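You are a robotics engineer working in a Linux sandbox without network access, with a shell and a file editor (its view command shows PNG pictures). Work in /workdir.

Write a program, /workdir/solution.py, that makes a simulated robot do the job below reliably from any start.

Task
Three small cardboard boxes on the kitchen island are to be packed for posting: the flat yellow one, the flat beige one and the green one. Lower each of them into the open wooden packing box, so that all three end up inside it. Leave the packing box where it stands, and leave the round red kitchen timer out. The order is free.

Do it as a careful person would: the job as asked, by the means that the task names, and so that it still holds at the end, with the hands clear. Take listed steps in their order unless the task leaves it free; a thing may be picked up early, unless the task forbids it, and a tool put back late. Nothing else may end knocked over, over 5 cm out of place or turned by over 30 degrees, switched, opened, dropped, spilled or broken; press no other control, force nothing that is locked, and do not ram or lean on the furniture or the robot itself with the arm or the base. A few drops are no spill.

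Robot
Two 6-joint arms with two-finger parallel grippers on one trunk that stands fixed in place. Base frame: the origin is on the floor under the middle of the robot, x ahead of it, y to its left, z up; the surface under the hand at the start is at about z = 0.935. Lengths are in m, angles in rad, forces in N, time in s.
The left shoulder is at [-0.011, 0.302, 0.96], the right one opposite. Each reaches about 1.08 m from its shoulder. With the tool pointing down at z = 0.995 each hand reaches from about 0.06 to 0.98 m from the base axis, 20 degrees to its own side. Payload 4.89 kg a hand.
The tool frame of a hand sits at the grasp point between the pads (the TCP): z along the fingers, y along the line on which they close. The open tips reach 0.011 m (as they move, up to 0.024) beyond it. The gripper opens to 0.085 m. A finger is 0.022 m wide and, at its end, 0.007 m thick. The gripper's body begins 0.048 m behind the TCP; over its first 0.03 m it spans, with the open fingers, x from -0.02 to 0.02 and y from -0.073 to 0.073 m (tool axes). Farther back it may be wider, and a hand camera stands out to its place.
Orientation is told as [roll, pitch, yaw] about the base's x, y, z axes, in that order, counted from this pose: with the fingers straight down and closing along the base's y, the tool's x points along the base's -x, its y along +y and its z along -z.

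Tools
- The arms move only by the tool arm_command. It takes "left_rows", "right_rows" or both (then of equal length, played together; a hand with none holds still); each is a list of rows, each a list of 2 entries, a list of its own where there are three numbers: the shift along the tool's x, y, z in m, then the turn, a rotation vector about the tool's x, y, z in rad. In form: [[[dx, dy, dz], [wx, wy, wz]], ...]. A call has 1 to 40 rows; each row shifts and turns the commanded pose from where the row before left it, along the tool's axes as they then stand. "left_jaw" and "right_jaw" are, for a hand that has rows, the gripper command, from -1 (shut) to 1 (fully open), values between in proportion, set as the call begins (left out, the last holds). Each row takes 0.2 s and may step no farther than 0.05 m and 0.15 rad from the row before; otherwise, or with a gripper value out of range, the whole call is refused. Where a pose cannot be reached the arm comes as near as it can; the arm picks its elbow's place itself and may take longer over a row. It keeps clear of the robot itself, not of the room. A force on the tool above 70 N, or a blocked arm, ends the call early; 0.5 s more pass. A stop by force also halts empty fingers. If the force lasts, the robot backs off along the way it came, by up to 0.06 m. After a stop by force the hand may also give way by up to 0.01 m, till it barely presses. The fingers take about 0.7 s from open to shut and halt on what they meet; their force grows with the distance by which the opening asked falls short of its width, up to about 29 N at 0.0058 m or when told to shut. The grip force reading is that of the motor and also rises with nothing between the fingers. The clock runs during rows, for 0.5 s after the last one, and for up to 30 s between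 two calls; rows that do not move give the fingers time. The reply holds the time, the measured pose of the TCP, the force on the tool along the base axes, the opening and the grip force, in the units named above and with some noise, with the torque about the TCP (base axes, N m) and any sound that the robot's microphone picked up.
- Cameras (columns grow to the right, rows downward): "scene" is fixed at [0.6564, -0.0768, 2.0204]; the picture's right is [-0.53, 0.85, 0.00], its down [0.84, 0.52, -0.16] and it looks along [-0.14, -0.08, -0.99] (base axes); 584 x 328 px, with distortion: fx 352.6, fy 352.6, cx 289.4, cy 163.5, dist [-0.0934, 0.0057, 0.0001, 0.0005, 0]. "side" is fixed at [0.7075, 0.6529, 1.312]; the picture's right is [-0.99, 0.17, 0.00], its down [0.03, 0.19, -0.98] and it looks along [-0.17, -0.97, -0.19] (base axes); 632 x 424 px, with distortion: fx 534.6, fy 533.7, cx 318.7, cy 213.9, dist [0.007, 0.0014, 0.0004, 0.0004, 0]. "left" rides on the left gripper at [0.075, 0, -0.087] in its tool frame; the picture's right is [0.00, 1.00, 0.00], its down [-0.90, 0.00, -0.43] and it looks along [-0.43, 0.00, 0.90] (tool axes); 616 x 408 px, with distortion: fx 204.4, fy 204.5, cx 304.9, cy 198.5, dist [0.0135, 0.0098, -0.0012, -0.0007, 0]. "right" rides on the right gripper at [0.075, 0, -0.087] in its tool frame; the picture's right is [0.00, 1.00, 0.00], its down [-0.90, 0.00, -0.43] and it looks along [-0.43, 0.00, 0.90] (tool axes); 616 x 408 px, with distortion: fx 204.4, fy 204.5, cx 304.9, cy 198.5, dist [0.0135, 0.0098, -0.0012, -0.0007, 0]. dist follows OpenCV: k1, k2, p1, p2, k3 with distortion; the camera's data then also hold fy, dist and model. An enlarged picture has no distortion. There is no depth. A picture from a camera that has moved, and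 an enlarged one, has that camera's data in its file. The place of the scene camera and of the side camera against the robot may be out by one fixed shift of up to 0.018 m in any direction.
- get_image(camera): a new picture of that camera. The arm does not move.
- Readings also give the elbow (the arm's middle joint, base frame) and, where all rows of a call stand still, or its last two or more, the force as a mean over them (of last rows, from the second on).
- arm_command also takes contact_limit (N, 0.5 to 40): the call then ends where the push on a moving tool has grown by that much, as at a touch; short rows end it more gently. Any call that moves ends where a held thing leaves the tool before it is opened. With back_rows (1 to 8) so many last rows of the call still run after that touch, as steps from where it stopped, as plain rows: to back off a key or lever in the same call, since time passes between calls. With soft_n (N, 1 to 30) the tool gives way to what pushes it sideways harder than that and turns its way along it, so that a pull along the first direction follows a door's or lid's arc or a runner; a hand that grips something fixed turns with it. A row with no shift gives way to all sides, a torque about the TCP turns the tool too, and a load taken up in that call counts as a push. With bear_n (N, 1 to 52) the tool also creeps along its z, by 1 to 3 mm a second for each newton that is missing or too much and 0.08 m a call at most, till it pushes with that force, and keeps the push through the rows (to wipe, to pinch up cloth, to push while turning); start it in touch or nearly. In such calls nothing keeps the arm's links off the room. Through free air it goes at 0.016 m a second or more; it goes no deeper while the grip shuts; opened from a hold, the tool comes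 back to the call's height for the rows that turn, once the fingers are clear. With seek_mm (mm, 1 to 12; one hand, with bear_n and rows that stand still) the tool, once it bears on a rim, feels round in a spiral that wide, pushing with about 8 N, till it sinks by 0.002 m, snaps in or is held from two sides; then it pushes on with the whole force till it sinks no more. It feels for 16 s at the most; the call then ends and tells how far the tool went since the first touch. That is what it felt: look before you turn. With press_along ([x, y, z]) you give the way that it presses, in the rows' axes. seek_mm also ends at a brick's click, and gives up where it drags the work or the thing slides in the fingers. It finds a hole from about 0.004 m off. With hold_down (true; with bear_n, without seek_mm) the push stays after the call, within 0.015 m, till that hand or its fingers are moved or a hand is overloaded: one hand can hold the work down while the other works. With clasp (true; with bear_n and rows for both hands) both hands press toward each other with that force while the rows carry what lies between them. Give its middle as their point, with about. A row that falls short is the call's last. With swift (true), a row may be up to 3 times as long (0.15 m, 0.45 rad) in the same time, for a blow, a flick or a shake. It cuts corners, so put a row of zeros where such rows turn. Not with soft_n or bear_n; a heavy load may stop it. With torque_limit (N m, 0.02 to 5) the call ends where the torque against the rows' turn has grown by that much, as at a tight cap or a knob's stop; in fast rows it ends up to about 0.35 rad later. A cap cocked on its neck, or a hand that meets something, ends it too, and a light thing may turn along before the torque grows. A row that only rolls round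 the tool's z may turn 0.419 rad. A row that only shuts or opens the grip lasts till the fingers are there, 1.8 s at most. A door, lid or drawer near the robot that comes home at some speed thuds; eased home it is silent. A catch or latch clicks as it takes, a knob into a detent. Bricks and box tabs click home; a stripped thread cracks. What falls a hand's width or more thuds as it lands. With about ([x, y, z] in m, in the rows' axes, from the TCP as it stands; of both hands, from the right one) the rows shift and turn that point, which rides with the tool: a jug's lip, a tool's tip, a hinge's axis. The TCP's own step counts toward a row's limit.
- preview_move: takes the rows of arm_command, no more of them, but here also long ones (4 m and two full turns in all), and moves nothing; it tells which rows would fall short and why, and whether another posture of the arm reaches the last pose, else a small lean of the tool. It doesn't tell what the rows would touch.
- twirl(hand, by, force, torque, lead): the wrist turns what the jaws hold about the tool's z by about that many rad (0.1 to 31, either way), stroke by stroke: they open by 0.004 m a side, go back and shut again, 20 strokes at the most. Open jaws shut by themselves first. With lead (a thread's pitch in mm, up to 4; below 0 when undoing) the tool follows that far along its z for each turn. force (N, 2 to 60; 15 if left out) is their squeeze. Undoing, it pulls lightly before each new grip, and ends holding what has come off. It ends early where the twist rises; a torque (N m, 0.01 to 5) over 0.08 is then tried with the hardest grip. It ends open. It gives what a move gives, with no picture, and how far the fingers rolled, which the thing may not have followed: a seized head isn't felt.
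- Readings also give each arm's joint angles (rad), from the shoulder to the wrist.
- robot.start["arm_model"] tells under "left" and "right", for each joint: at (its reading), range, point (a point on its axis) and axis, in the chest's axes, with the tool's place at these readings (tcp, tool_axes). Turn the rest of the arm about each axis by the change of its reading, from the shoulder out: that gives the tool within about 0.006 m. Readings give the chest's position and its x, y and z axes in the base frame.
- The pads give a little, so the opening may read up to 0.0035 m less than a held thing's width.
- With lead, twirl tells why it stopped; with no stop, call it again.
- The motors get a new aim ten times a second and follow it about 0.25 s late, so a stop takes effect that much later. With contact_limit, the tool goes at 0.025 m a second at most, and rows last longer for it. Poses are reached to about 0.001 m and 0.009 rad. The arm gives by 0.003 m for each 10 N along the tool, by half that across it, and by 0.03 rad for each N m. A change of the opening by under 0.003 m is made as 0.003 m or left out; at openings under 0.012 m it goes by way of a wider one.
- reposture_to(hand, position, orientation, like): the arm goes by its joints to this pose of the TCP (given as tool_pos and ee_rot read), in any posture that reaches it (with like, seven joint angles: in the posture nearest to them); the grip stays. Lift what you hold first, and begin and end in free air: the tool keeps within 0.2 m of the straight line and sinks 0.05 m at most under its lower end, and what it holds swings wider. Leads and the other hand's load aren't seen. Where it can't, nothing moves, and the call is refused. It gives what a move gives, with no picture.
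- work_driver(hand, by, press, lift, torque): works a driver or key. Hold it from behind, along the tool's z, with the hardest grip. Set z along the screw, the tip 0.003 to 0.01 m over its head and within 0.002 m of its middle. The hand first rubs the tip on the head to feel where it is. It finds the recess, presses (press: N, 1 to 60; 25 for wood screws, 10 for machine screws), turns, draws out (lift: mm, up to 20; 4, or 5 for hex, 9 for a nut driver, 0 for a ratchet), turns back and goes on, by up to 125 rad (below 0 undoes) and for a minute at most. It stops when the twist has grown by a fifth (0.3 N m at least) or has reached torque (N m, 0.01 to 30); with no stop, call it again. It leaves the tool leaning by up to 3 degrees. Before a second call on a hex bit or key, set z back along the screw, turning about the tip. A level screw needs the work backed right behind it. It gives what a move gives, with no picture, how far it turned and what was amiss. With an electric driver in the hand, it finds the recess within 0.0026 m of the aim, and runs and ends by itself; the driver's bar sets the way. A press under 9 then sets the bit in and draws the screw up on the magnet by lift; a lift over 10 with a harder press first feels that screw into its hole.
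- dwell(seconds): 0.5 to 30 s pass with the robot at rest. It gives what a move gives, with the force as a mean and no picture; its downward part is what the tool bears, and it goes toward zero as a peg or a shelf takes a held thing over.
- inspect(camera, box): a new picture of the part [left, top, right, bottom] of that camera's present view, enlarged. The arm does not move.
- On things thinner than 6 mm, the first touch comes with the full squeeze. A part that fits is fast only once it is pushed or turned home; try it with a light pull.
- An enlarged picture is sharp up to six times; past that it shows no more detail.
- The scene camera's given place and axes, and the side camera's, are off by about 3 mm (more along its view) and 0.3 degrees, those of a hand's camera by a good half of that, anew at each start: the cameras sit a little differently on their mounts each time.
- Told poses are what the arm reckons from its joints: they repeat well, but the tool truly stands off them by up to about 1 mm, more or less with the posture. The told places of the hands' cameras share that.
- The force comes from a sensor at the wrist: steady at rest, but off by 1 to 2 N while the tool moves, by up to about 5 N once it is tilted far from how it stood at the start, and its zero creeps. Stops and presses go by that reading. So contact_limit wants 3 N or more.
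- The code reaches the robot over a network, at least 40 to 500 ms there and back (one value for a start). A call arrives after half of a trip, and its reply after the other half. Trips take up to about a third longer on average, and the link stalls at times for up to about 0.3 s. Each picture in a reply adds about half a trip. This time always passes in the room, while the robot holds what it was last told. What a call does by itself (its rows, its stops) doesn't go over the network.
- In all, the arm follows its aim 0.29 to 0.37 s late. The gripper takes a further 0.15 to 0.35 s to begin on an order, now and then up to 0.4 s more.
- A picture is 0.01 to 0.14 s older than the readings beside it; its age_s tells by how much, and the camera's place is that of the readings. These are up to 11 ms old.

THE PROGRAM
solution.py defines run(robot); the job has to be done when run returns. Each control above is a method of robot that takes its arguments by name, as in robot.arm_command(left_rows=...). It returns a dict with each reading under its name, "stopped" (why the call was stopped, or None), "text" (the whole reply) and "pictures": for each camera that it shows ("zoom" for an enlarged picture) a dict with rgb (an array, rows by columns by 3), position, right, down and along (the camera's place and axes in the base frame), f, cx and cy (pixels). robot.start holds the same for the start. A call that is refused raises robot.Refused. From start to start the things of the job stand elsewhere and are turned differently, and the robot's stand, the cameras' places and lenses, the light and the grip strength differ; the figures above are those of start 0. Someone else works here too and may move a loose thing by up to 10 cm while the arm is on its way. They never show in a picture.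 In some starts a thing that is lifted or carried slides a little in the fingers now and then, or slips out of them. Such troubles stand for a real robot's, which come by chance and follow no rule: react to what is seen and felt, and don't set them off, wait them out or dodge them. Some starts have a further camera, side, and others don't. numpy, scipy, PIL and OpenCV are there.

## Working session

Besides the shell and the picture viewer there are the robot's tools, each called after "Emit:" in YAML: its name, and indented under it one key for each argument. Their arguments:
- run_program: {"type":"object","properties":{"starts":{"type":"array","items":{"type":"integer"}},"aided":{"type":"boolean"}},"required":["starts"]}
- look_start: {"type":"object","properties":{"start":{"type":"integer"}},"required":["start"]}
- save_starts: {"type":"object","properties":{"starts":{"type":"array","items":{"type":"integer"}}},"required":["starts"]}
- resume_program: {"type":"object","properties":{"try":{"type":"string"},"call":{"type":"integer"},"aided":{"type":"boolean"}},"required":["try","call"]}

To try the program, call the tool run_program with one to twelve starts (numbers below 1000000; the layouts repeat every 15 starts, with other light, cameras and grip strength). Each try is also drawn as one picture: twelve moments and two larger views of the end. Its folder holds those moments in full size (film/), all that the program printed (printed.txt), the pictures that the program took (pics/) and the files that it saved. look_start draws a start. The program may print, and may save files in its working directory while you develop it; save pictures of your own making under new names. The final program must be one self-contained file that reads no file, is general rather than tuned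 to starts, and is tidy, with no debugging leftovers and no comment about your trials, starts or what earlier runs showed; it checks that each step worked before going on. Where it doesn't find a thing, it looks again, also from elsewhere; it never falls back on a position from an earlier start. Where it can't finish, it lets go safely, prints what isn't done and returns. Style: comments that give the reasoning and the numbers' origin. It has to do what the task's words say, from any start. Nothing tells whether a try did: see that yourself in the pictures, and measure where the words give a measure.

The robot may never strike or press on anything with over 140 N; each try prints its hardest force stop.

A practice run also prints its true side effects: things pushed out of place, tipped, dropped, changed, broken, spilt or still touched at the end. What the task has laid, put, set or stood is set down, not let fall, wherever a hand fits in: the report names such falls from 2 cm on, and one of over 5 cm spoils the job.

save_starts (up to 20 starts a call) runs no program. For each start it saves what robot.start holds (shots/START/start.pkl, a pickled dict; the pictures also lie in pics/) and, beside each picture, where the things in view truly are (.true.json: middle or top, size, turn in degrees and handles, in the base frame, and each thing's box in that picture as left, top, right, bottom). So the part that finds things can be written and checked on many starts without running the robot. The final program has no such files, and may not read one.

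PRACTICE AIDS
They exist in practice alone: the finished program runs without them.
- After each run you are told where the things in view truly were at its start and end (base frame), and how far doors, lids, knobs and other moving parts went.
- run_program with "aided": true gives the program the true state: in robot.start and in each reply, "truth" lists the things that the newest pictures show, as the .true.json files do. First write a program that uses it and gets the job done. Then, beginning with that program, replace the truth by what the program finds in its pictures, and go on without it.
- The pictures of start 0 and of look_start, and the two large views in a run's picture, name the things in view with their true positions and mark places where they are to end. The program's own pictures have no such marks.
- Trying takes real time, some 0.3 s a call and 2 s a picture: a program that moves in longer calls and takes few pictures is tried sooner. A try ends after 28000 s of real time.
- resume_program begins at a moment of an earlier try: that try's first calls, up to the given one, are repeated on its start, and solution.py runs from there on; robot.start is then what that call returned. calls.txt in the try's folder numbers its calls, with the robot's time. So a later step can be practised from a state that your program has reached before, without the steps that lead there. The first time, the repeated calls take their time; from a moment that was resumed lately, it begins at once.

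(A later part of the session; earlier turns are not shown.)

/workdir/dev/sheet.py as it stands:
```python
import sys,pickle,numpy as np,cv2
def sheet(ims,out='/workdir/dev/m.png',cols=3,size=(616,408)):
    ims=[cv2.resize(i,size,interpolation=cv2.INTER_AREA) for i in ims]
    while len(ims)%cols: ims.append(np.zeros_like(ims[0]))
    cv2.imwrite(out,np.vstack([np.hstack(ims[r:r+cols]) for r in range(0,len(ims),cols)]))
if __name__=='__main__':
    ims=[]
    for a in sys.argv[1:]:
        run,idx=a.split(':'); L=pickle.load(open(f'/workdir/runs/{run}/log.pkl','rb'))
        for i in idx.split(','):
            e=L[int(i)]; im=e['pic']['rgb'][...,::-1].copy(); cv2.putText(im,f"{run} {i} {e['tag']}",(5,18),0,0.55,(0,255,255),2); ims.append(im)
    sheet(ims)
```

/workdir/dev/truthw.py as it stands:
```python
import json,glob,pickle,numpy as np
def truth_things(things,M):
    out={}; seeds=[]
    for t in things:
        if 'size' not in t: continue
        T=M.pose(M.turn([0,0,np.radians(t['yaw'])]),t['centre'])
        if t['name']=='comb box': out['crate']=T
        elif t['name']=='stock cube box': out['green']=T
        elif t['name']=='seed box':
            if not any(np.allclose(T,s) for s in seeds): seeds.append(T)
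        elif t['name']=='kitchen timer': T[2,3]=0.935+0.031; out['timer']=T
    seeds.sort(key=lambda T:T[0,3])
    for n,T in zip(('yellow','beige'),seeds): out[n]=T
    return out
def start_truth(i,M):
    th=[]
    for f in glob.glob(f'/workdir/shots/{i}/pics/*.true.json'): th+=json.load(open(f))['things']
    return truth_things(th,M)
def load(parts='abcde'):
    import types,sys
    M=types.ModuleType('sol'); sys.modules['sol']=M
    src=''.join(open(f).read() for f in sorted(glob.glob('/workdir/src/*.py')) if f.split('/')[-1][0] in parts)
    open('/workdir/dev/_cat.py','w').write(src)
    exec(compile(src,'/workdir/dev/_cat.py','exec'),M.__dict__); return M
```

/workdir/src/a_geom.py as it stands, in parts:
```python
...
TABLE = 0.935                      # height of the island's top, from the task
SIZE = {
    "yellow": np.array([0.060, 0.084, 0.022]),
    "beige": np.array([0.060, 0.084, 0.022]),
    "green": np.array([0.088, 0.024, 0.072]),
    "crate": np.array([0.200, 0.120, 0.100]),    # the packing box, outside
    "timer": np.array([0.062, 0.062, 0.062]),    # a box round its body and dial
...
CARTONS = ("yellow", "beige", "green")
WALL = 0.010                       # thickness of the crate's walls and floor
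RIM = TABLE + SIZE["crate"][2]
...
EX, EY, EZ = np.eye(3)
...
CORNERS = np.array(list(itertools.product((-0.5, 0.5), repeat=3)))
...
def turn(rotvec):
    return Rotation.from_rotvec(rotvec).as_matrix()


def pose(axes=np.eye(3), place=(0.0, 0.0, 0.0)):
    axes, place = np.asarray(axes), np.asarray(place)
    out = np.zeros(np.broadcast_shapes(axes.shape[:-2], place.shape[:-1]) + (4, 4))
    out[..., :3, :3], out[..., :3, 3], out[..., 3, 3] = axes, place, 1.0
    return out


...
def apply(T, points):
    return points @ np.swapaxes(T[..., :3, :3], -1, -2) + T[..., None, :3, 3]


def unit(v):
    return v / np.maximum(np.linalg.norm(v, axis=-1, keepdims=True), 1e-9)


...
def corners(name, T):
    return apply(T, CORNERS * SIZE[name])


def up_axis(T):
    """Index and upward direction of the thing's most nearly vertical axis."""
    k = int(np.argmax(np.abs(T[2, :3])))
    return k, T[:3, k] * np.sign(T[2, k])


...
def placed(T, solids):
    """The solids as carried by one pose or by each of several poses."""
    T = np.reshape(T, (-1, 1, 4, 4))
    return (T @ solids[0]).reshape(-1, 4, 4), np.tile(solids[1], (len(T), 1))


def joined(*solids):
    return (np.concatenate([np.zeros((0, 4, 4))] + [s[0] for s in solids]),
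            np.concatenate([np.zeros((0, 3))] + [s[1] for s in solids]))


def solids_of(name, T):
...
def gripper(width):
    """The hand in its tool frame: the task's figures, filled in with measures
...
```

Emit:
run_program:
  starts: [9,10,11,12,13,14]
  aided: true

```text
start 9: the program ran to its end; ended at 176 s after 110 calls; force stops 1, the hardest at 70 N; side effects: none; picture: runs/009_start9/film.png
truly, at the start (base frame, m): seed box middle [0.63, -0.379, 0.946], turned 70.0 degrees; comb box middle [0.663, -0.106, 0.985], turned 122.0 degrees; seed box middle [0.929, -0.148, 0.946], turned 76.0 degrees; stock cube box middle [0.503, -0.038, 0.971], turned 56.0 degrees
truly, at the end (base frame, m): seed box middle [0.664, -0.106, 0.956], turned -58.0 degrees; comb box middle [0.663, -0.106, 0.985], turned 122.0 degrees; seed box middle [0.664, -0.107, 0.978], turned -58.0 degrees; stock cube box middle [0.69, -0.15, 0.981], turned -148.0 degrees
truly, parts that move: island upper right drawer slides from 0 (shut) to 440 (open) mm: 0 at the start, 0 to 0 on the way, 0 at the end; dial turns from 0 (shut) to 355 (open) degrees: 0 at the start, 0 to 0 on the way, 0 at the end; island upper left drawer slides from 0 (shut) to 440 (open) mm: 0 at the start, 0 to 0 on the way, 0 at the end
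gripped yellow 0.0593 11.0
SETBACK 24.4 stopped in row 9 (right hand): the held thing left the tool; the commanded pose is now the measured one [(array([0.3285, 0.6202, 1.2501]), 0.0852, 0.1), (array([ 0.6376, -0.3116,  1.0767]), 0.0557, 0.1)] stopped in row 9 (right hand): the held thing left the tool; the commanded pose is now the measured one
   truth 27.2 look dropped yellow [0.635, -0.338, 0.946] 50.0 0 [0.06, 0.084, 0.022] [0.935, 0.957]
gripped yellow 0.0593 11.0
SETBACK 45.9 stopped in row 5 (right hand): the held thing left the tool; the commanded pose is now the measured one [(array([0.3286, 0.6199, 1.2502]), 0.0852, 0.1), (array([ 0.6357, -0.3273,  1.0772]), 0.0559, 0.0)] stopped in row 5 (right hand): the held thing left the tool; the commanded pose is now the measured one
   truth 48.7 look dropped yellow [0.636, -0.339, 0.946] 50.0 0 [0.06, 0.084, 0.022] [0.935, 0.957]
gripped yellow 0.0593 10.5
SETBACK 64.4 stopped in row 3 (right hand): the force on the tool passed its limit at 70 N (the readings are from after the stop); the commanded pose is now the measured one [(array([0.3285, 0.6201, 1.2501]), 0.0852, 0.1), (array([ 0.6358, -0.3391,  0.9744]), 0.06, 0.0)] stopped in row 3 (right hand): the force on the tool passed its limit at 70 N (the readings are from after the stop); the commanded pose is now the measured one
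gripped yellow 0.0593 10.6
   truth 89.8 held yellow timer [0.83, 0.114, 0.952] -90.0 0 [0.062, 0.062, 0.034] [0.935, 0.969]
down yellow None  the force on the tool changed [ 0.0005  0.0001 -0.0001]
gripped beige 0.0593 10.4
down beige None  the force on the tool changed [ 0.0004 -0.0006 -0.001 ]
gripped green 0.0235 14.5
   truth 154.1 held green green [0.689, -0.154, 1.086] 32.0 5 [0.088, 0.024, 0.072] [1.046, 1.126]
      in hand [-0.0111 -0.0001  0.0453] planned [-0.0133  0.      0.0401] w 0.0233
down green None  the force on the tool changed [ 0.0005 -0.0005  0.0031]

start 10: the program ran to its end; ended at 110 s after 65 calls; force stops 0; side effects: none; picture: runs/009_start10/film.png
truly, at the start (base frame, m): seed box middle [0.553, -0.189, 0.946], turned 164.0 degrees; comb box middle [0.62, 0.045, 0.985], turned 34.0 degrees; seed box middle [0.821, -0.371, 0.946], turned 157.0 degrees; stock cube box middle [0.654, 0.413, 0.971], turned 138.0 degrees
truly, at the end (base frame, m): seed box middle [0.62, 0.045, 0.956], turned 34.0 degrees; comb box middle [0.62, 0.045, 0.985], turned 33.0 degrees; seed box middle [0.62, 0.045, 0.978], turned 33.0 degrees; stock cube box middle [0.665, 0.073, 0.981], turned -57.0 degrees
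truly, parts that move: island upper left drawer slides from 0 (shut) to 440 (open) mm: 0 at the start, 0 to 0 on the way, 0 at the end; dial turns from 0 (shut) to 355 (open) degrees: 0 at the start, 0 to 0 on the way, 0 at the end; island upper right drawer slides from 0 (shut) to 440 (open) mm: 0 at the start, 0 to 0 on the way, 0 at the end
   truth 12.7 look yellow timer [0.762, 0.2, 0.952] -90.0 0 [0.062, 0.062, 0.034] [0.935, 0.969]
gripped yellow 0.0592 9.0
down yellow None  the force on the tool changed [ 0.0002 -0.0005 -0.0013]
gripped beige 0.0592 9.0
   truth 55.8 held beige beige [0.622, 0.046, 1.062] 33.0 0 [0.06, 0.084, 0.022] [1.05, 1.073]
      in hand [0.0002 0.0001 0.0161] planned [0.0004 0.     0.0128] w 0.0592
down beige None  the force on the tool changed [0.0005 0.0002 0.0041]
   truth 61.6 held beige beige [0.62, 0.045, 0.978] 33.0 0 [0.06, 0.084, 0.022] [0.967, 0.989]
      in hand [ 0.0004 -0.0005  0.0202] planned [0.0002 0.     0.0161] w 0.0592
gripped green 0.0237 12.0
down green None the force on the tool changed  [ 0.0003 -0.0001 -0.0007]

start 11: the program ran to its end; ended at 108 s after 66 calls; force stops 0; side effects: none; picture: runs/009_start11/film.png
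truly, at the start (base frame, m): seed box middle [0.474, 0.153, 0.946], turned 148.0 degrees; comb box middle [0.866, 0.077, 0.985], turned -8.0 degrees; seed box middle [0.975, -0.063, 0.946], turned 149.0 degrees; stock cube box middle [0.559, 0.395, 0.971], turned 64.0 degrees
truly, at the end (base frame, m): seed box middle [0.866, 0.077, 0.956], turned 172.0 degrees; comb box middle [0.866, 0.077, 0.985], turned -8.0 degrees; seed box middle [0.866, 0.077, 0.978], turned 172.0 degrees; stock cube box middle [0.813, 0.085, 0.981], turned -98.0 degrees
truly, parts that move: island upper left drawer slides from 0 (shut) to 440 (open) mm: 0 at the start, 0 to 0 on the way, 0 at the end; dial turns from 0 (shut) to 355 (open) degrees: 0 at the start, 0 to 0 on the way, 0 at the end
gripped yellow 0.0591 11.3
   truth 24.9 held yellow timer [0.83, 0.434, 0.952] -90.0 0 [0.062, 0.062, 0.034] [0.935, 0.969]
down yellow None the force on the tool changed  [-0.0003 -0.0002  0.0009]
gripped beige 0.0591 10.3
down beige None  the force on the tool changed [ 0.0001  0.0005 -0.0007]
gripped green 0.0232 12.0
down green None the force on the tool changed  [ 0.0002 -0.     -0.0002]

start 12: the program ran to its end; ended at 159 s after 96 calls; force stops 0; side effects: none; picture: runs/009_start12/film.png
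truly, at the start (base frame, m): seed box middle [0.555, -0.174, 0.946], turned -124.0 degrees; comb box middle [0.635, 0.094, 0.985], turned -63.0 degrees; seed box middle [0.791, -0.257, 0.946], turned -86.0 degrees; stock cube box middle [0.425, 0.157, 0.971], turned 87.0 degrees
truly, at the end (base frame, m): seed box middle [0.635, 0.094, 0.956], turned 117.0 degrees; comb box middle [0.635, 0.094, 0.985], turned -63.0 degrees; seed box middle [0.636, 0.095, 0.978], turned -63.0 degrees; stock cube box middle [0.611, 0.142, 0.981], turned -153.0 degrees
truly, parts that move: dial turns from 0 (shut) to 355 (open) degrees: 0 at the start, 0 to 0 on the way, 0 at the end; island upper left drawer slides from 0 (shut) to 440 (open) mm: 0 at the start, 0 to 0 on the way, 0 at the end
   truth 12.5 look yellow timer [0.83, 0.114, 0.952] -90.0 0 [0.062, 0.062, 0.034] [0.935, 0.969]
gripped yellow 0.0592 11.0
down yellow None  the force on the tool changed [-0.0002  0.0004  0.0041]
   truth 34.2 held yellow yellow [0.635, 0.094, 0.956] 117.0 0 [0.06, 0.084, 0.022] [0.945, 0.967]
      in hand [ 0.001  -0.0005  0.0161] planned [0.0009 0.     0.012 ] w 0.0592
gripped beige 0.0592 10.5
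SETBACK 53.3 stopped in row 9 (right hand): the held thing left the tool; the commanded pose is now the measured one [(array([0.3304, 0.6195, 1.2506]), 0.0852, 0.1), (array([ 0.7268, -0.1155,  1.0778]), 0.0556, 0.0)] stopped in row 9 (right hand): the held thing left the tool; the commanded pose is now the measured one
   truth 56.7 look dropped beige [0.754, -0.175, 0.946] -81.0 0 [0.06, 0.084, 0.022] [0.935, 0.957]
gripped beige 0.0592 11.0
down beige None  the force on the tool changed [0.     0.0005 0.0006]
gripped green 0.0232 14.2
SETBACK 110.2 stopped in row 3 (left hand): the held thing left the tool; the commanded pose is now the measured one [(array([0.4249, 0.1572, 1.046 ]), 0.0199, 0.0), (array([ 0.33  , -0.6193,  1.2512]), 0.0852, 0.1)] stopped in row 3 (left hand): the held thing left the tool; the commanded pose is now the measured one
gripped green 0.0232 15.1
   truth 142.1 held green green [0.611, 0.143, 1.084] -153.0 0 [0.088, 0.024, 0.072] [1.048, 1.121]
      in hand [-0.0003  0.0005  0.0466] planned [-0.0001  0.      0.0399] w 0.0232
down green None the force on the tool changed  [ 0.0004 -0.     -0.0005]

start 13: the program ran to its end; ended at 177 s after 96 calls; force stops 0; side effects: none; picture: runs/009_start13/film.png
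truly, at the start (base frame, m): seed box middle [0.535, -0.133, 0.946], turned -12.0 degrees; comb box middle [0.773, -0.022, 0.985], turned 94.0 degrees; seed box middle [0.65, -0.274, 0.946], turned -160.0 degrees; stock cube box middle [0.561, 0.347, 0.971], turned -114.0 degrees
truly, at the end (base frame, m): seed box middle [0.774, -0.022, 0.956], turned 94.0 degrees; comb box middle [0.773, -0.022, 0.985], turned 94.0 degrees; seed box middle [0.772, -0.023, 0.978], turned -86.0 degrees; stock cube box middle [0.769, 0.032, 0.981], turned -176.0 degrees
truly, parts that move: dial turns from 0 (shut) to 355 (open) degrees: 0 at the start, 0 to 0 on the way, 0 at the end; island upper left drawer slides from 0 (shut) to 440 (open) mm: 0 at the start, 0 to 0 on the way, 0 at the end; island upper right drawer slides from 0 (shut) to 440 (open) mm: 0 at the start, 0 to 0 on the way, 0 at the end
   truth 13.8 look yellow timer [0.83, 0.142, 0.952] -90.0 0 [0.062, 0.062, 0.034] [0.935, 0.969]
gripped yellow 0.0591 7.2
SETBACK 27.7 stopped in row 12 (right hand): the held thing left the tool; the commanded pose is now the measured one [(array([0.33  , 0.6199, 1.2505]), 0.0851, 0.0), (array([ 0.5763, -0.113 ,  1.078 ]), 0.056, 0.1)] stopped in row 12 (right hand): the held thing left the tool; the commanded pose is now the measured one
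   truth 30.9 look dropped yellow [0.567, -0.119, 0.946] 25.0 0 [0.06, 0.084, 0.022] [0.935, 0.957]
gripped yellow 0.0591 7.7
down yellow None  the force on the tool changed [ 0.0003 -0.0003 -0.0009]
gripped beige 0.0591 8.6
down beige None  the force on the tool changed [-0.0008 -0.0007 -0.0003]
gripped green 0.0235 9.9
SETBACK 128.0 stopped in row 10 (left hand): the held thing left the tool; the commanded pose is now the measured one [(array([0.6209, 0.2572, 1.1312]), 0.0204, 0.0), (array([ 0.3318, -0.6216,  1.2521]), 0.0851, 0.0)] stopped in row 10 (left hand): the held thing left the tool; the commanded pose is now the measured one
   truth 130.0 look dropped green [0.598, 0.291, 0.971] -92.0 0 [0.088, 0.024, 0.072] [0.935, 1.007]
gripped green 0.0235 9.8
down green None the force on the tool changed  [-0.      0.0002 -0.0005]

start 14: the program ran to its end; ended at 121 s after 81 calls; force stops 0; side effects: none; picture: runs/009_start14/film.png
truly, at the start (base frame, m): seed box middle [0.634, -0.031, 0.946], turned 151.0 degrees; comb box middle [0.508, 0.175, 0.985], turned -166.0 degrees; seed box middle [0.654, -0.149, 0.946], turned 135.0 degrees; stock cube box middle [0.743, 0.133, 0.971], turned -30.0 degrees
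truly, at the end (base frame, m): seed box middle [0.509, 0.175, 0.956], turned -166.0 degrees; comb box middle [0.508, 0.175, 0.985], turned -166.0 degrees; seed box middle [0.509, 0.175, 0.978], turned -166.0 degrees; stock cube box middle [0.561, 0.189, 0.981], turned 104.0 degrees
truly, parts that move: dial turns from 0 (shut) to 355 (open) degrees: 0 at the start, 0 to 0 on the way, 0 at the end; island upper left drawer slides from 0 (shut) to 440 (open) mm: 0 at the start, 0 to 0 on the way, 0 at the end
   truth 12.1 look yellow timer [0.83, 0.337, 0.952] -90.0 0 [0.062, 0.062, 0.034] [0.935, 0.969]
gripped yellow 0.0592 8.7
   truth 23.8 held yellow yellow [0.508, 0.175, 1.062] -166.0 1 [0.06, 0.084, 0.022] [1.051, 1.074]
      in hand [-0.001  -0.0004  0.0155] planned [-0.0012  0.      0.0119] w 0.0592
down yellow None  the force on the tool changed [ 0.0003  0.0003 -0.001 ]
gripped beige 0.0592 10.2
SETBACK 47.4 stopped in row 6 (right hand): the held thing left the tool; the commanded pose is now the measured one [(array([0.3296, 0.6198, 1.2507]), 0.0853, 0.1), (array([ 0.6304, -0.0965,  1.0792]), 0.056, 0.0)] stopped in row 6 (right hand): the held thing left the tool; the commanded pose is now the measured one
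   truth 49.8 look dropped beige [0.655, -0.15, 0.946] 135.0 0 [0.06, 0.084, 0.022] [0.935, 0.957]
gripped beige 0.0592 9.7
down beige None  the force on the tool changed [-0.0001 -0.0002 -0.0007]
gripped green 0.0235 12.3
down green None the force on the tool changed  [ 0.0004 -0.0001  0.0034]
   truth 112.7 held green green [0.561, 0.189, 0.981] 104.0 0 [0.088, 0.024, 0.072] [0.945, 1.017]
      in hand [-0.0014 -0.0002  0.0433] planned [-0.0006  0.      0.0399] w 0.0235
```

```bash
cd /workdir; cat > src/b_see.py <<'E'
class View:
    def __init__(self, picture):
        self.place = np.asarray(picture["position"], float)
        self.axes = np.array([picture[k] for k in ("right", "down", "along")], float)
        self.f = np.array([picture["f"], picture.get("fy", picture["f"])])
        self.centre = np.array([picture["cx"], picture["cy"]])
        self.dist = picture.get("dist", np.zeros(5))
        self.rgb = picture["rgb"]
    def project(self, points):
        p = (points - self.place) @ self.axes.T
        xy = np.clip(p[..., :2] / np.maximum(p[..., 2:], 1e-3), -2, 2)
        k1, k2, p1, p2, k3 = self.dist
        x, y = xy[..., 0], xy[..., 1]
        r2 = x * x + y * y
        radial = 1 + r2 * (k1 + r2 * (k2 + r2 * k3))
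        xy = np.stack([x * radial + 2 * p1 * x * y + p2 * (r2 + 2 * x * x),
                       y * radial + 2 * p2 * x * y + p1 * (r2 + 2 * y * y)], -1)
        return xy * self.f + self.centre
E
cat > dev/data.py <<'E'
import sys,glob,pickle,itertools,numpy as np
sys.path.insert(0,'/workdir/dev')
from truthw import *
def tpose(M,n,t):
    R=M.turn([0,0,np.radians(t['yaw'])]); h=t['foot_top_z'][1]-t['foot_top_z'][0]
    if n in M.CARTONS and 45<t['tilt']<135:
        k=int(np.argmin(abs(M.SIZE[n][:2]-h))); R=R@M.turn(np.pi/2*(M.EX if k==1 else M.EY))
    T=M.pose(R,t['centre'])
    if n=='timer': T[2,3]=0.966
    return T
def entries(M,runs):
    """log entries with .things (true poses, carried over), .tilt, .shown"""
    for run in runs:
        i=int(run.split('start')[-1]); th=start_truth(i%15,M); tilt={}
        for k,e in enumerate(pickle.load(open(f'{run}/log.pkl','rb'))):
            if not e.get('truth'): continue
            seeds=[t for t in e['truth'] if t['name']=='seed box']
            best=min(itertools.permutations(('yellow','beige'),len(seeds)),key=lambda p:sum(min(0.1,np.linalg.norm(th[n][:3,3]-t['centre'])) for n,t in zip(p,seeds)))
            if len(seeds)==1 and e['tag'].startswith('held') and e['tag'][5:] in('yellow','beige'): best=(e['tag'][5:],)
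            items=dict(zip(best,seeds))
            for t in e['truth']:
                n={'comb box':'crate','stock cube box':'green','kitchen timer':'timer'}.get(t['name'])
                if n: items[n]=t
            for n,t in items.items(): th[n]=tpose(M,n,t); tilt[n]=abs((t['tilt']+45)%90-45)
            yield dict(e,things=dict(th),tilt=dict(tilt),shown=set(items),run=run.split('/')[-1],k=k)
RUNS=sorted(glob.glob('/workdir/runs/00[89]_start*'))
E
cat > dev/colours.py <<'E'
from data import *
import cv2
M=load('ab')
S={}
def feat(rgb):
    l=np.log(cv2.GaussianBlur(rgb.astype('f4'),(0,0),1)+8); return np.stack([l[...,0]-l[...,1],l[...,1]-l[...,2],l.mean(-1)],-1)
for e in entries(M,RUNS):
    if not e['tag'].startswith('look') and not e['tag'].startswith('held'): continue
    v=M.View(e['pic']); F=feat(v.rgb)
    wood=(F[...,0]>0.2)&(F[...,1]>0.25)&(F[...,1]<1.0)
    ref=np.median(F[wood],0)
    def samp(P):
        uv=v.project(P).round().astype(int); ok=(uv[:,0]>0)&(uv[:,0]<615)&(uv[:,1]>0)&(uv[:,1]<(225 if n=='crate' else 400)); return F[uv[ok,1],uv[ok,0]]
    n=e['tag'].split()[1]
    if n not in e['shown'] or e['tilt'][n]>2: continue
    T=e['things'][n]; sz=M.SIZE[n]
    loc={'crate':[(x,y,0.05) for x in (-.08,-.04,0,.04,.08) for y in(-.055,.055)],'green':[(x,0.007*s,0.036) for x in(-.038,.038) for s in (-1,1)]}.get(n,[(x,y,0.011) for x in(-.02,0,.02) for y in(-.032,.032)])
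    if n=='green' and abs(T[2,2])<.9: continue
    f=samp(M.apply(T,np.array(loc)))
    if len(f): S.setdefault(n,[]).append(np.r_[np.median(f,0),np.median(f,0)-ref])
    if n in('yellow','beige'):
        f=samp(M.apply(T,np.array([(x,y,0.011) for x in(-.022,.022) for y in(-.014,.014)]))); S.setdefault('label',[]).append(np.r_[np.median(f,0),np.median(f,0)-ref])
    S.setdefault('table',[]).append(np.r_[ref,np.percentile(F[wood],3,0)-ref])
np.set_printoptions(precision=2,suppress=True)
for n,a in S.items():
    a=np.array(a); print(n,len(a)); print(np.percentile(a,[1,10,50,90,99],axis=0).T.round(2).tolist())
ims=[]
for e in entries(M,RUNS):
    if e['k'] in(1,) and e['run'] in ('008_start2','008_start8','009_start9') or (e['run'],e['tag'])in(('008_start3','look crate'),('009_start11','look crate'),('008_start7','look beige')) and len([1 for x in ims if x[0]==e['run']])<1:
        F=feat(e['pic']['rgb']); ims.append((e['run'],e['pic']['rgb'][...,::-1],np.clip((F[...,0]+0.1)*350,0,255).astype('u1'),np.clip(F[...,1]*220,0,255).astype('u1')))
from sheet import sheet
sheet([i if i.ndim==3 else cv2.cvtColor(i,cv2.COLOR_GRAY2BGR) for x in ims[:6] for i in x[1:]],cols=6,size=(320,212))
E
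cd dev; python3 colours.py
```

```text
yellow 111
[[0.12, 0.15, 0.23, 0.34, 0.44], [0.66, 0.89, 1.03, 1.16, 1.2], [4.09, 4.54, 4.83, 5.03, 5.15], [-0.29, -0.27, -0.22, -0.05, 0.0], [0.15, 0.32, 0.46, 0.57, 0.63], [-0.29, -0.08, 0.21, 0.36, 0.41]]
label 234
[[0.04, 0.07, 0.12, 0.19, 0.33], [0.07, 0.09, 0.16, 0.28, 0.54], [4.63, 4.89, 5.21, 5.4, 5.49], [-0.39, -0.36, -0.31, -0.22, -0.08], [-0.49, -0.45, -0.4, -0.28, -0.03], [0.14, 0.31, 0.52, 0.72, 0.83]]
table 390
[[0.26, 0.34, 0.41, 0.49, 0.53], [0.46, 0.49, 0.55, 0.6, 0.64], [4.28, 4.48, 4.72, 4.86, 4.98], [-0.27, -0.21, -0.15, -0.1, -0.06], [-0.34, -0.3, -0.24, -0.14, -0.12], [-1.68, -1.54, -1.28, -0.77, -0.28]]
crate 42
[[0.07, 0.14, 0.22, 0.28, 0.31], [0.21, 0.34, 0.45, 0.51, 0.57], [4.79, 4.88, 5.07, 5.21, 5.32], [-0.28, -0.25, -0.2, -0.13, -0.11], [-0.31, -0.2, -0.1, -0.04, -0.02], [0.03, 0.23, 0.35, 0.45, 0.55]]
beige 123
[[0.11, 0.13, 0.19, 0.28, 0.34], [0.23, 0.27, 0.35, 0.46, 0.53], [4.44, 4.8, 5.06, 5.23, 5.34], [-0.3, -0.28, -0.24, -0.13, -0.07], [-0.3, -0.26, -0.19, -0.11, -0.03], [-0.15, 0.12, 0.35, 0.51, 0.59]]
green 114
[[-0.65, -0.57, -0.38, -0.12, -0.0], [0.39, 0.46, 0.63, 0.76, 0.82], [3.64, 4.08, 4.45, 4.71, 4.95], [-1.0, -0.95, -0.74, -0.5, -0.35], [-0.14, -0.04, 0.1, 0.21, 0.28], [-0.81, -0.59, -0.34, -0.09, 0.04]]
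```

View /workdir/dev/m.png

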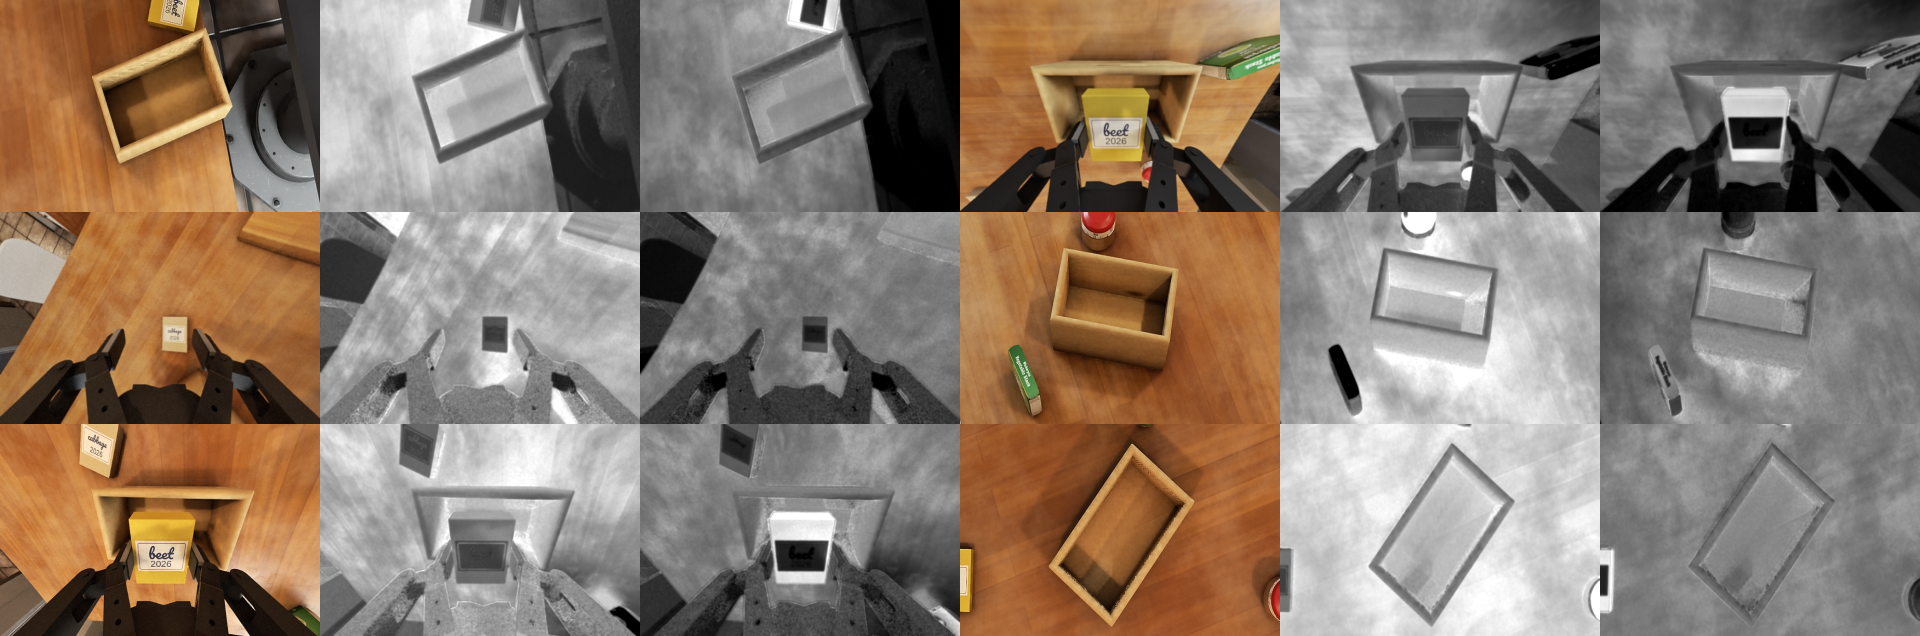

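```bash
cd /workdir; cat > src/b_see.py <<'E'
# ---------------------------------------------------------------------------
# Seeing: a thing is found by laying its outline over a picture and shifting it
# till its edges lie on contrast and its faces on the right colour.
# ---------------------------------------------------------------------------
LABEL = (0.053, 0.040)                  # the white label on a flat carton's broad face
AREA = ((0.28, 1.20), (-0.72, 0.66))    # x and y range that is searched: all an arm can get to
CELL = 0.004                            # grid of the search maps, about a scene-camera pixel


def ramp(value, zero, one):
    return np.clip((value - zero) / (one - zero), 0, 1)


def outline(name):
    """Sample points on a thing's edges (with direction and the two faces that
    meet there) and on its faces (with the normal and whether on the label)."""
    half, edges, faces = SIZE[name] / 2, [], []

    def edge(a, b, face_1, face_2):
        n = max(2, round(np.linalg.norm(b - a) / 0.010))
        edges.extend((a + (b - a) * (i + 0.5) / n, unit(b - a), face_1, face_2) for i in range(n))

    def frame(x, y, z):
        ring = np.array([(x, y, z), (-x, y, z), (-x, -y, z), (x, -y, z)])
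        for a, b in zip(ring, np.roll(ring, 1, 0)):
            edge(a, b, np.sign(z) * EZ, np.sign(z) * EZ)

    for k, s, t in itertools.product(range(3), (-1, 1), (-1, 1)):
        along, first, second = np.roll(np.eye(3), -k, 0)
        middle = (s * first + t * second) * half
        edge(middle - along * half, middle + along * half, s * first, t * second)
    if name == "crate":
        frame(*(half - (WALL, WALL, 0)))
        faces = [(p + np.sign(p) * (WALL / 2) * (1 - np.abs(d)) * (1, 1, 0), EZ, False)
                 for p, d, _, _ in edges if abs(p[0]) < half[0] - 0.001 and abs(p[1]) < half[1] - 0.001]
    else:
        for s in (-1, 1):
            if name != "green":
                frame(LABEL[0] / 2, LABEL[1] / 2, s * half[2])
            for k in range(3):
                grid = [[s * half[k]] if i == k else np.linspace(-0.78, 0.78, 5) * half[i] if half[i] > 0.02
                        else [0.0] for i in range(3)]
                faces += [(np.array(p), s * np.eye(3)[k], name != "green" and k == 2 and abs(p[1]) < LABEL[1] / 2)
                          for p in itertools.product(*grid)]
    return [np.array(column) for column in (*zip(*edges), *zip(*faces))]


OUTLINE = {name: outline(name) for name in (*CARTONS, "crate")}


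def sample(image, uv, outside=0.0):
    flat = uv.reshape(-1, uv.shape[-2], 2).astype(np.float32)
    out = cv2.remap(image, flat, None, cv2.INTER_LINEAR, borderValue=outside)
    return out.reshape(uv.shape[:-1] + image.shape[2:])


class View:
    """One picture, undistorted, with its colours taken relative to the island's
    wood, which cancels the camera's exposure and colour cast."""

    def __init__(self, picture, tool=None, width=None):
        self.place = np.asarray(picture["position"], float)
        self.axes = np.array([picture[k] for k in ("right", "down", "along")], float)
        self.f = np.array([picture["f"], picture.get("fy", picture["f"])])
        self.centre = np.array([picture["cx"], picture["cy"]])
        matrix = np.array([[self.f[0], 0, self.centre[0]], [0, self.f[1], self.centre[1]], [0, 0, 1]])
        rgba = np.dstack([picture["rgb"], np.ones(picture["rgb"].shape[:2])]).astype(np.float32)
        rgba = cv2.undistort(rgba, matrix, np.asarray(picture.get("dist", np.zeros(5)), float))
        # Logarithms make shade a matter of the third channel alone; the added 8
        # keeps the grain of dark parts from turning into colour.
        red, green, blue = np.moveaxis(np.log(cv2.GaussianBlur(rgba[..., :3], (0, 0), 0.6) + 8), -1, 0)
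        tint = np.dstack([red - green, green - blue, (red + green + blue) / 3])
        wood = (tint[..., 0] > 0.2) & (np.abs(tint[..., 1] - 0.6) < 0.35) & (tint[..., 2] > 3.8)
        self.tint = tint - (np.median(tint[wood], 0) if wood.any() else tint.mean((0, 1)))
        self.colour = self._colours()
        self._blurred = {}
        v, u = np.mgrid[:len(red), :len(red[0])]
        self.rays = (np.dstack([(u - self.centre[0]) / self.f[0], (v - self.centre[1]) / self.f[1],
                                np.ones(u.shape)]) @ self.axes).astype(np.float32)
        self.screen = np.where(rgba[..., 3] > 0.99, 9, 0).astype(np.float32)
        if tool is not None:
            # The linkage's box is mostly air, so it hides only what looks dark.
            parts = placed(tool, gripper(width))
            dark = cv2.dilate((self.tint[..., 2] < -0.6).astype(np.uint8), np.ones((5, 5))) > 0
            self.screen = np.where(dark, self.depth([p[:7] for p in parts]), self.depth([p[:4] for p in parts]))

    def _colours(self):
        """Per pixel, 0 to 1, how well it suits each colour. Against the wood, in
        (log R/G, log G/B, log brightness), the things typically read: yellow
        (-.22, .46, .2), green (-.74, .10, -.3), beige (-.24, -.19, .35), the
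        crate's rim (-.20, -.10, .35), labels (-.31, -.40, .5), red above .6.
        The wood itself scatters by about 0.1."""
        r, g, light = np.moveaxis(self.tint, -1, 0)
        lit = ramp(light, -1.6, -1.2)
        pale = ramp(r, -0.04, -0.16) * ramp(r, -0.50, -0.40) * ramp(g, 0.20, 0.08) * ramp(g, -0.48, -0.36)
        return {
            "yellow": ramp(g - r, 0.25, 0.45) * ramp(g, 0.10, 0.25) * ramp(r, -0.55, -0.40) * lit,
            "green": ramp(r, -0.35, -0.50) * ramp(g, -0.35, -0.20) * lit,
            "beige": pale * ramp(g, 0.02, -0.10) * ramp(light, -0.7, -0.2),
            "crate": pale * ramp(light, -0.15, 0.15),
            "label": ramp(r, -0.12, -0.22) * ramp(g, -0.18, -0.30) * ramp(light, -0.3, 0.1),
            "timer": ramp(r, 0.40, 0.60) * lit,
            "wood": ramp(np.abs(r), 0.30, 0.22) * ramp(np.abs(g), 0.35, 0.25) * ramp(light, -1.0, -0.7)}

    def project(self, points):
        p = (points - self.place) @ self.axes.T
        depth = np.maximum(p[..., 2], 1e-3)
        return p[..., :2] / depth[..., None] * self.f + self.centre, depth

    def depth(self, solids):
        """Per pixel, the depth at which the solids or the own hand block the view."""
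        out = self.screen.copy()
        for T, half in zip(*solids):
            uv, depth = self.project(apply(T, CORNERS * 2 * half))
            if depth.max() < 0.01:
                continue
            (u0, v0), (u1, v1) = np.clip([uv.min(0), uv.max(0) + 2], 0, 9999).astype(int)
            rays = self.rays[v0:v1, u0:u1] @ T[:3, :3] + 1e-9
            eye = (self.place - T[:3, 3]) @ T[:3, :3]
            a, b = (-half - eye) / rays, (half - eye) / rays
            near, far = np.minimum(a, b).max(-1), np.maximum(a, b).min(-1)
            hit = (near < far) & (near > 0)
            out[v0:v1, u0:u1][hit] = np.minimum(out[v0:v1, u0:u1][hit], near[hit])
        return out

    def plan_view(self, image, height):
        """The image as a map of the level plane at this height (rows x, columns y)."""
        x, y = np.mgrid[AREA[0][0]:AREA[0][1]:CELL, AREA[1][0]:AREA[1][1]:CELL]
        uv, depth = self.project(np.dstack([x, y, np.full(x.shape, height)]))
        return sample(image.astype(np.float32), uv) * (sample(self.screen, uv) > depth)

    def rate(self, name, poses, screen, slack):
        """For each pose: how well its edges and its colours fit (0 to 1) and the
        share of its near side that is in sight. Edges count within the slack (m)."""
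        points, along, face_1, face_2, spots, normals, on_label = OUTLINE[name]
        eye = ((self.place - poses[:, :3, 3])[:, None] @ poses[:, :3, :3])
        near = np.maximum(((eye - points) * face_1).sum(-1), ((eye - points) * face_2).sum(-1)) > 0
        uv, depth = self.project(apply(poses, points))
        way = unit(self.project(apply(poses, points + 0.001 * along))[0] - uv)
        reach = float(np.clip(round(slack * self.f[0] / np.median(depth)), 1, 6))
        if reach not in self._blurred:
            # Colour counts more than brightness: shadows have edges too.
            self._blurred[reach] = cv2.GaussianBlur(self.tint * np.float32((3, 2, 1)), (0, 0), 0.5 * reach)
        sides = [uv + s * reach * way[..., ::-1] * (1, -1) for s in (-1, 1)]
        contrast = np.linalg.norm(np.subtract(*[sample(self._blurred[reach], s) for s in sides]), axis=-1)
        seen = near & (np.minimum(*[sample(screen, s) for s in sides]) > depth - 0.006)
        edges = (seen * contrast / (contrast + 0.3)).sum(1) / (seen.sum(1) + 3)

        facing = np.maximum((unit(eye - spots) * normals).sum(-1), 0)
        uv, depth = self.project(apply(poses, spots))
        facing *= sample(screen, uv) > depth - 0.006
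        match = sample(self.colour[name], uv)
        if on_label.any():
            match = np.where(on_label, np.maximum(0.6 * match, sample(self.colour["label"], uv)), match)
        colours = (facing * match).sum(1) / (facing.sum(1) + 1)
        return edges, colours, seen.sum(1) / near.sum(1)


@dataclass
class Fit:
    pose: np.ndarray
    score: float
    edges: float
    colours: float
    in_sight: float


ON_A_LEVEL = np.eye(6)[[0, 1, 5]]       # freedoms (shift, turn) of a thing that rests on a level


def nudged(name, poses, freedoms, offsets):
    """Each pose moved by each combination of the offsets (m) along the freedoms.
    Turns are scaled so that they move the corners by about as much."""
    steps = np.array(list(itertools.product(offsets, repeat=len(freedoms)))) @ freedoms
    spins = turn(steps[:, 3:] / np.linalg.norm(SIZE[name]) * 2)
    return pose(spins @ poses[:, None, :3, :3], poses[:, None, :3, 3] + steps[:, :3]).reshape(-1, 4, 4)


def fit(views, name, guesses, freedoms, hiding):
    """The best pose near any of the guesses: a coarse to fine pattern search that
    carries several candidates, since parallel edges make false peaks."""
    screens = [view.depth(hiding) for view in views]

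    def rate(poses, slack):
        parts = [np.mean([view.rate(name, chunk, screen, slack) for view, screen in zip(views, screens)], 0)
                 for chunk in np.array_split(poses, len(poses) // 2000 + 1)]
        edges, colours, in_sight = np.concatenate(parts, 1)
        # What is mostly hidden must not win by having little to disagree with.
        return (edges + 0.25 * colours) * ramp(in_sight, -0.6, 0.6), edges, colours, in_sight

    poses = guesses
    for slack, keep in ((0.004, 12), (0.004, 6), (0.002, 4), (0.002, 3), (0.001, 2), (0.001, 1), (0.0005, 1)):
        best = []
        for k in np.argsort(-rate(poses, slack)[0])[:300]:
            if len(best) < keep and all(np.abs(corners(name, poses[k]) - corners(name, T)).max() > 1.5 * slack
                                        for T in best):
                best.append(poses[k])
        poses = nudged(name, np.array(best), freedoms, (0, -slack, slack))
    rating = np.array(rate(poses, 0.001))
    k = int(np.argmax(rating[0]))
    return Fit(poses[k], *rating[:, k])


def peaks(image, count, floor):
    """Places (x, y), values and grid cells of a plan view's highest local maxima."""
    cells = np.argwhere((image == ndimage.maximum_filter(image, 11)) & (image > floor))
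    cells = cells[np.argsort(-image[tuple(cells.T)])[:count]]
    return [(np.array([AREA[0][0], AREA[1][0]]) + CELL * cell, tuple(cell)) for cell in cells]


def crate_guesses(view):
    """Poses at which a pale frame of the rim's size stands out of its surroundings."""
    r, _, light = np.moveaxis(view.tint, -1, 0)
    pale = view.plan_view(view.colour["crate"] + np.clip(light - 2 * r, -0.5, 0.8), RIM)
    x, y = np.mgrid[-34:35, -34:35] * CELL
    yaws, replies = np.radians(np.arange(0, 180, 5)), []
    for yaw in yaws:
        out = np.maximum(np.abs(x * np.cos(yaw) + y * np.sin(yaw)) - SIZE["crate"][0] / 2,
                         np.abs(y * np.cos(yaw) - x * np.sin(yaw)) - SIZE["crate"][1] / 2) + WALL / 2
        rim, beside = np.abs(out) < WALL / 2, np.abs(np.abs(out) - 1.3 * WALL) < WALL / 2
        replies.append(cv2.filter2D(pale, -1, rim / rim.sum() - beside / beside.sum()))
    found = [pose(turn(EZ * yaws[np.argmax(np.array(replies)[:, cell[0], cell[1]])]), (*xy, (TABLE + RIM) / 2))
             for xy, cell in peaks(np.max(replies, 0), 3, 0.05)]
    return [nudged("crate", T[None], ON_A_LEVEL, (-0.004, 0, 0.004)) for T in found]


def blobs(view, name, height, count):
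    """Places (x, y) of carton-sized patches of the thing's colour."""
    colour = view.colour[name]
    if name == "beige":
        colour = colour + 1.5 * view.colour["label"]
    elif name == "yellow":
        colour = colour + 0.3 * view.colour["label"] * (cv2.blur(colour, (15, 15)) > 0.1)
    patch = view.plan_view(colour, height)
    patch = cv2.GaussianBlur(patch, (0, 0), 0.018 / CELL) - cv2.GaussianBlur(patch, (0, 0), 0.045 / CELL)
    if name == "beige":
        # Pale things abound off the island; this one lies amid wood.
        patch *= ramp(cv2.GaussianBlur(view.plan_view(view.colour["wood"], height), (0, 0), 0.05 / CELL), 0.1, 0.4)
    return [xy for xy, _ in peaks(patch, count, 0.08)]


def resting_guesses(view, name, xy, height, floor):
    """A carton on each of its three faces, at all yaws, round a patch that was
    located on the plane at this height."""
    out = []
    for k in range(3):
        middle = floor + SIZE[name][k] / 2
        place = view.place + (np.r_[xy, height] - view.place) * (view.place[2] - middle) / (view.place[2] - height)
        axes = turn(np.radians(np.arange(0, 180, 10))[:, None] * EZ) @ np.roll(np.eye(3), 2 - k, 0)
        out.append(nudged(name, pose(axes, place), ON_A_LEVEL[:2], np.arange(-0.015, 0.0151, 0.006)))
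    return np.concatenate(out)


E
cat > dev/tscene.py <<'E'
from data import *
import cv2,time
M=load('ab')
def err(n,T,U):
    d=(T-U)[:3,3]; k,_=M.up_axis(U); 
    a=[i for i in range(3) if i!=k][0]
    yaw=np.degrees(np.arctan2(T[1,a],T[0,a])-np.arctan2(U[1,a],U[0,a])); return d,(yaw+90)%180-90,M.up_axis(T)[0]==k
if __name__=='__main__':
  for i in map(int,sys.argv[2:]):
    s=pickle.load(open(f'/workdir/shots/{i}/start.pkl','rb')); th=start_truth(i%15,M); cam=sys.argv[1]
    t0=time.time(); v=M.View(s['pictures'][cam]); known={}; line=[]
    for n in ('crate',)+M.CARTONS:
        hiding=M.joined(*[M.solids_of(a,T) for a,T in known.items()])
        gs=M.crate_guesses(v) if n=='crate' else [M.resting_guesses(v,n,xy,0.96,M.TABLE) for xy in M.blobs(v,n,0.96,3)]
        fits=sorted([M.fit([v],n,g,M.ON_A_LEVEL,hiding) for g in gs],key=lambda f:-f.score)
        if not fits: line.append(n+' NONE'); continue
        f=fits[0]; d,y,same=err(n,f.pose,th[n]); known[n]=f.pose
        if n=='crate': d0=d; 
        e=np.linalg.norm((d-d0*(n!='crate'))[:2])*1000
        line.append('%s%s %2.0fmm %3.0f° e%.2f c%.2f/%s'%('!!' if e>(30 if n=='crate' else 12) or abs(y)>8 or not same else '',n[0],e,y,f.edges,f.colours,'%.2f,%.2f'%(fits[1].edges,fits[1].colours) if len(fits)>1 else '-'))
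    print(i,' | '.join(line),'%.1fs'%(time.time()-t0))
E
cd dev; python3 tscene.py scene $(seq 0 19)
```

```text
0 c 15mm  -1° e0.60 c0.98/0.37,0.52 | !!y 30mm  -5° e0.63 c0.76/0.58,0.69 | !!b 199mm -49° e0.69 c0.68/0.62,0.96 | g  6mm  -3° e0.63 c0.69/- 0.9s
1 c 16mm  -0° e0.58 c0.98/0.30,0.46 | y  2mm   0° e0.74 c0.91/0.63,0.64 | !!b 260mm  10° e0.73 c0.48/0.60,0.94 | g  3mm  -1° e0.66 c0.34/0.66,0.33 1.0s
2 c 19mm   0° e0.67 c0.96/0.57,0.59 | !!y 41mm   1° e0.68 c0.80/0.62,0.74 | b  2mm  -1° e0.63 c0.96/0.72,0.52 | g  9mm   2° e0.64 c0.73/- 0.9s
3 c 11mm   1° e0.59 c0.97/0.53,0.63 | !!y 20mm  -3° e0.66 c0.67/0.63,0.74 | b  8mm   1° e0.62 c0.96/0.62,0.96 | !!g  1mm  66° e0.61 c0.55/- 0.9s
4 c  2mm  -0° e0.60 c0.98/0.39,0.43 | !!y 35mm  -1° e0.68 c0.82/0.65,0.72 | b  2mm   2° e0.61 c0.96/0.69,0.63 | g  4mm   1° e0.66 c0.48/- 1.0s
5 c  9mm  -0° e0.66 c0.98/0.48,0.63 | !!y 34mm   1° e0.60 c0.54/0.53,0.53 | !!b 314mm -62° e0.69 c0.65/0.61,0.96 | !!g  6mm  35° e0.65 c0.55/0.65,0.54 1.0s
6 c  6mm   0° e0.65 c0.98/0.53,0.64 | y  4mm   1° e0.70 c0.89/0.61,0.60 | b  3mm  -1° e0.63 c0.96/0.63,0.96 | !!g  5mm  60° e0.66 c0.58/- 0.9s
7 c 14mm  -0° e0.70 c0.98/0.62,0.63 | y  2mm   0° e0.71 c0.84/0.71,0.84 | b  3mm  -0° e0.62 c0.96/0.70,0.53 | !!g  5mm  63° e0.63 c0.48/- 0.9s
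8 c 22mm  -0° e0.63 c0.98/0.38,0.49 | !!y 26mm  -7° e0.67 c0.72/0.64,0.83 | !!b 425mm  88° e0.69 c0.68/0.61,0.96 | !!g  3mm  83° e0.67 c0.59/- 0.9s
9 c  4mm  -0° e0.73 c0.98/0.38,0.39 | !!y 33mm  -6° e0.61 c0.82/0.60,0.70 | b  3mm  -0° e0.68 c0.95/0.70,0.54 | g  3mm  -2° e0.70 c0.53/- 0.9s
10 c 10mm  -1° e0.63 c0.97/0.37,0.51 | y  3mm   2° e0.73 c0.87/0.59,0.64 | b  5mm  -0° e0.64 c0.96/0.72,0.50 | g  8mm  -1° e0.60 c0.33/- 0.8s
11 c 12mm   1° e0.66 c0.98/0.54,0.60 | y  2mm  -1° e0.67 c0.88/0.59,0.58 | b  3mm   2° e0.65 c0.94/0.67,0.50 | g  2mm   1° e0.63 c0.40/0.63,0.41 1.0s
12 c 10mm   0° e0.60 c0.98/0.30,0.55 | y  2mm  -0° e0.70 c0.94/0.59,0.71 | b  2mm   0° e0.62 c0.96/0.69,0.53 | !!g  7mm -87° e0.63 c0.60/0.60,0.68 0.9s
13 c 11mm   1° e0.64 c0.98/0.53,0.73 | y  1mm  -2° e0.70 c0.93/0.53,0.64 | b  3mm   0° e0.63 c0.95/0.70,0.54 | g  3mm   0° e0.67 c0.49/0.68,0.48 0.9s
14 c  4mm   0° e0.56 c0.98/0.47,0.59 | y  4mm  -1° e0.70 c0.92/0.53,0.64 | b  4mm  -1° e0.62 c0.94/0.70,0.50 | g  5mm   2° e0.71 c0.55/0.71,0.56 0.9s
15 c 11mm  -0° e0.72 c0.98/0.51,0.61 | y  2mm  -1° e0.71 c0.90/0.59,0.62 | b  4mm   1° e0.65 c0.95/0.65,0.95 | g  6mm  -0° e0.70 c0.60/0.70,0.59 1.1s
16 c  8mm  -0° e0.66 c0.98/0.42,0.46 | !!y 28mm   3° e0.64 c0.74/0.60,0.79 | !!b 259mm   9° e0.70 c0.61/0.58,0.96 | !!g  2mm -57° e0.58 c0.52/0.58,0.51 0.9s
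17 c 14mm   1° e0.63 c0.98/0.41,0.46 | y  4mm   0° e0.71 c0.91/0.61,0.50 | b  4mm   1° e0.61 c0.96/0.61,0.96 | g  2mm  -2° e0.67 c0.42/0.66,0.43 1.0s
18 c 14mm   0° e0.56 c0.97/0.50,0.63 | y  3mm   0° e0.70 c0.80/0.63,0.67 | b  2mm   0° e0.64 c0.96/0.71,0.48 | !!g  3mm  66° e0.64 c0.56/- 0.9s
19 c 12mm  -0° e0.66 c0.98/0.41,0.49 | y  2mm  -1° e0.67 c0.83/0.61,0.63 | b  3mm   0° e0.59 c0.96/0.59,0.96 | !!g  3mm -11° e0.64 c0.42/- 1.0s
```

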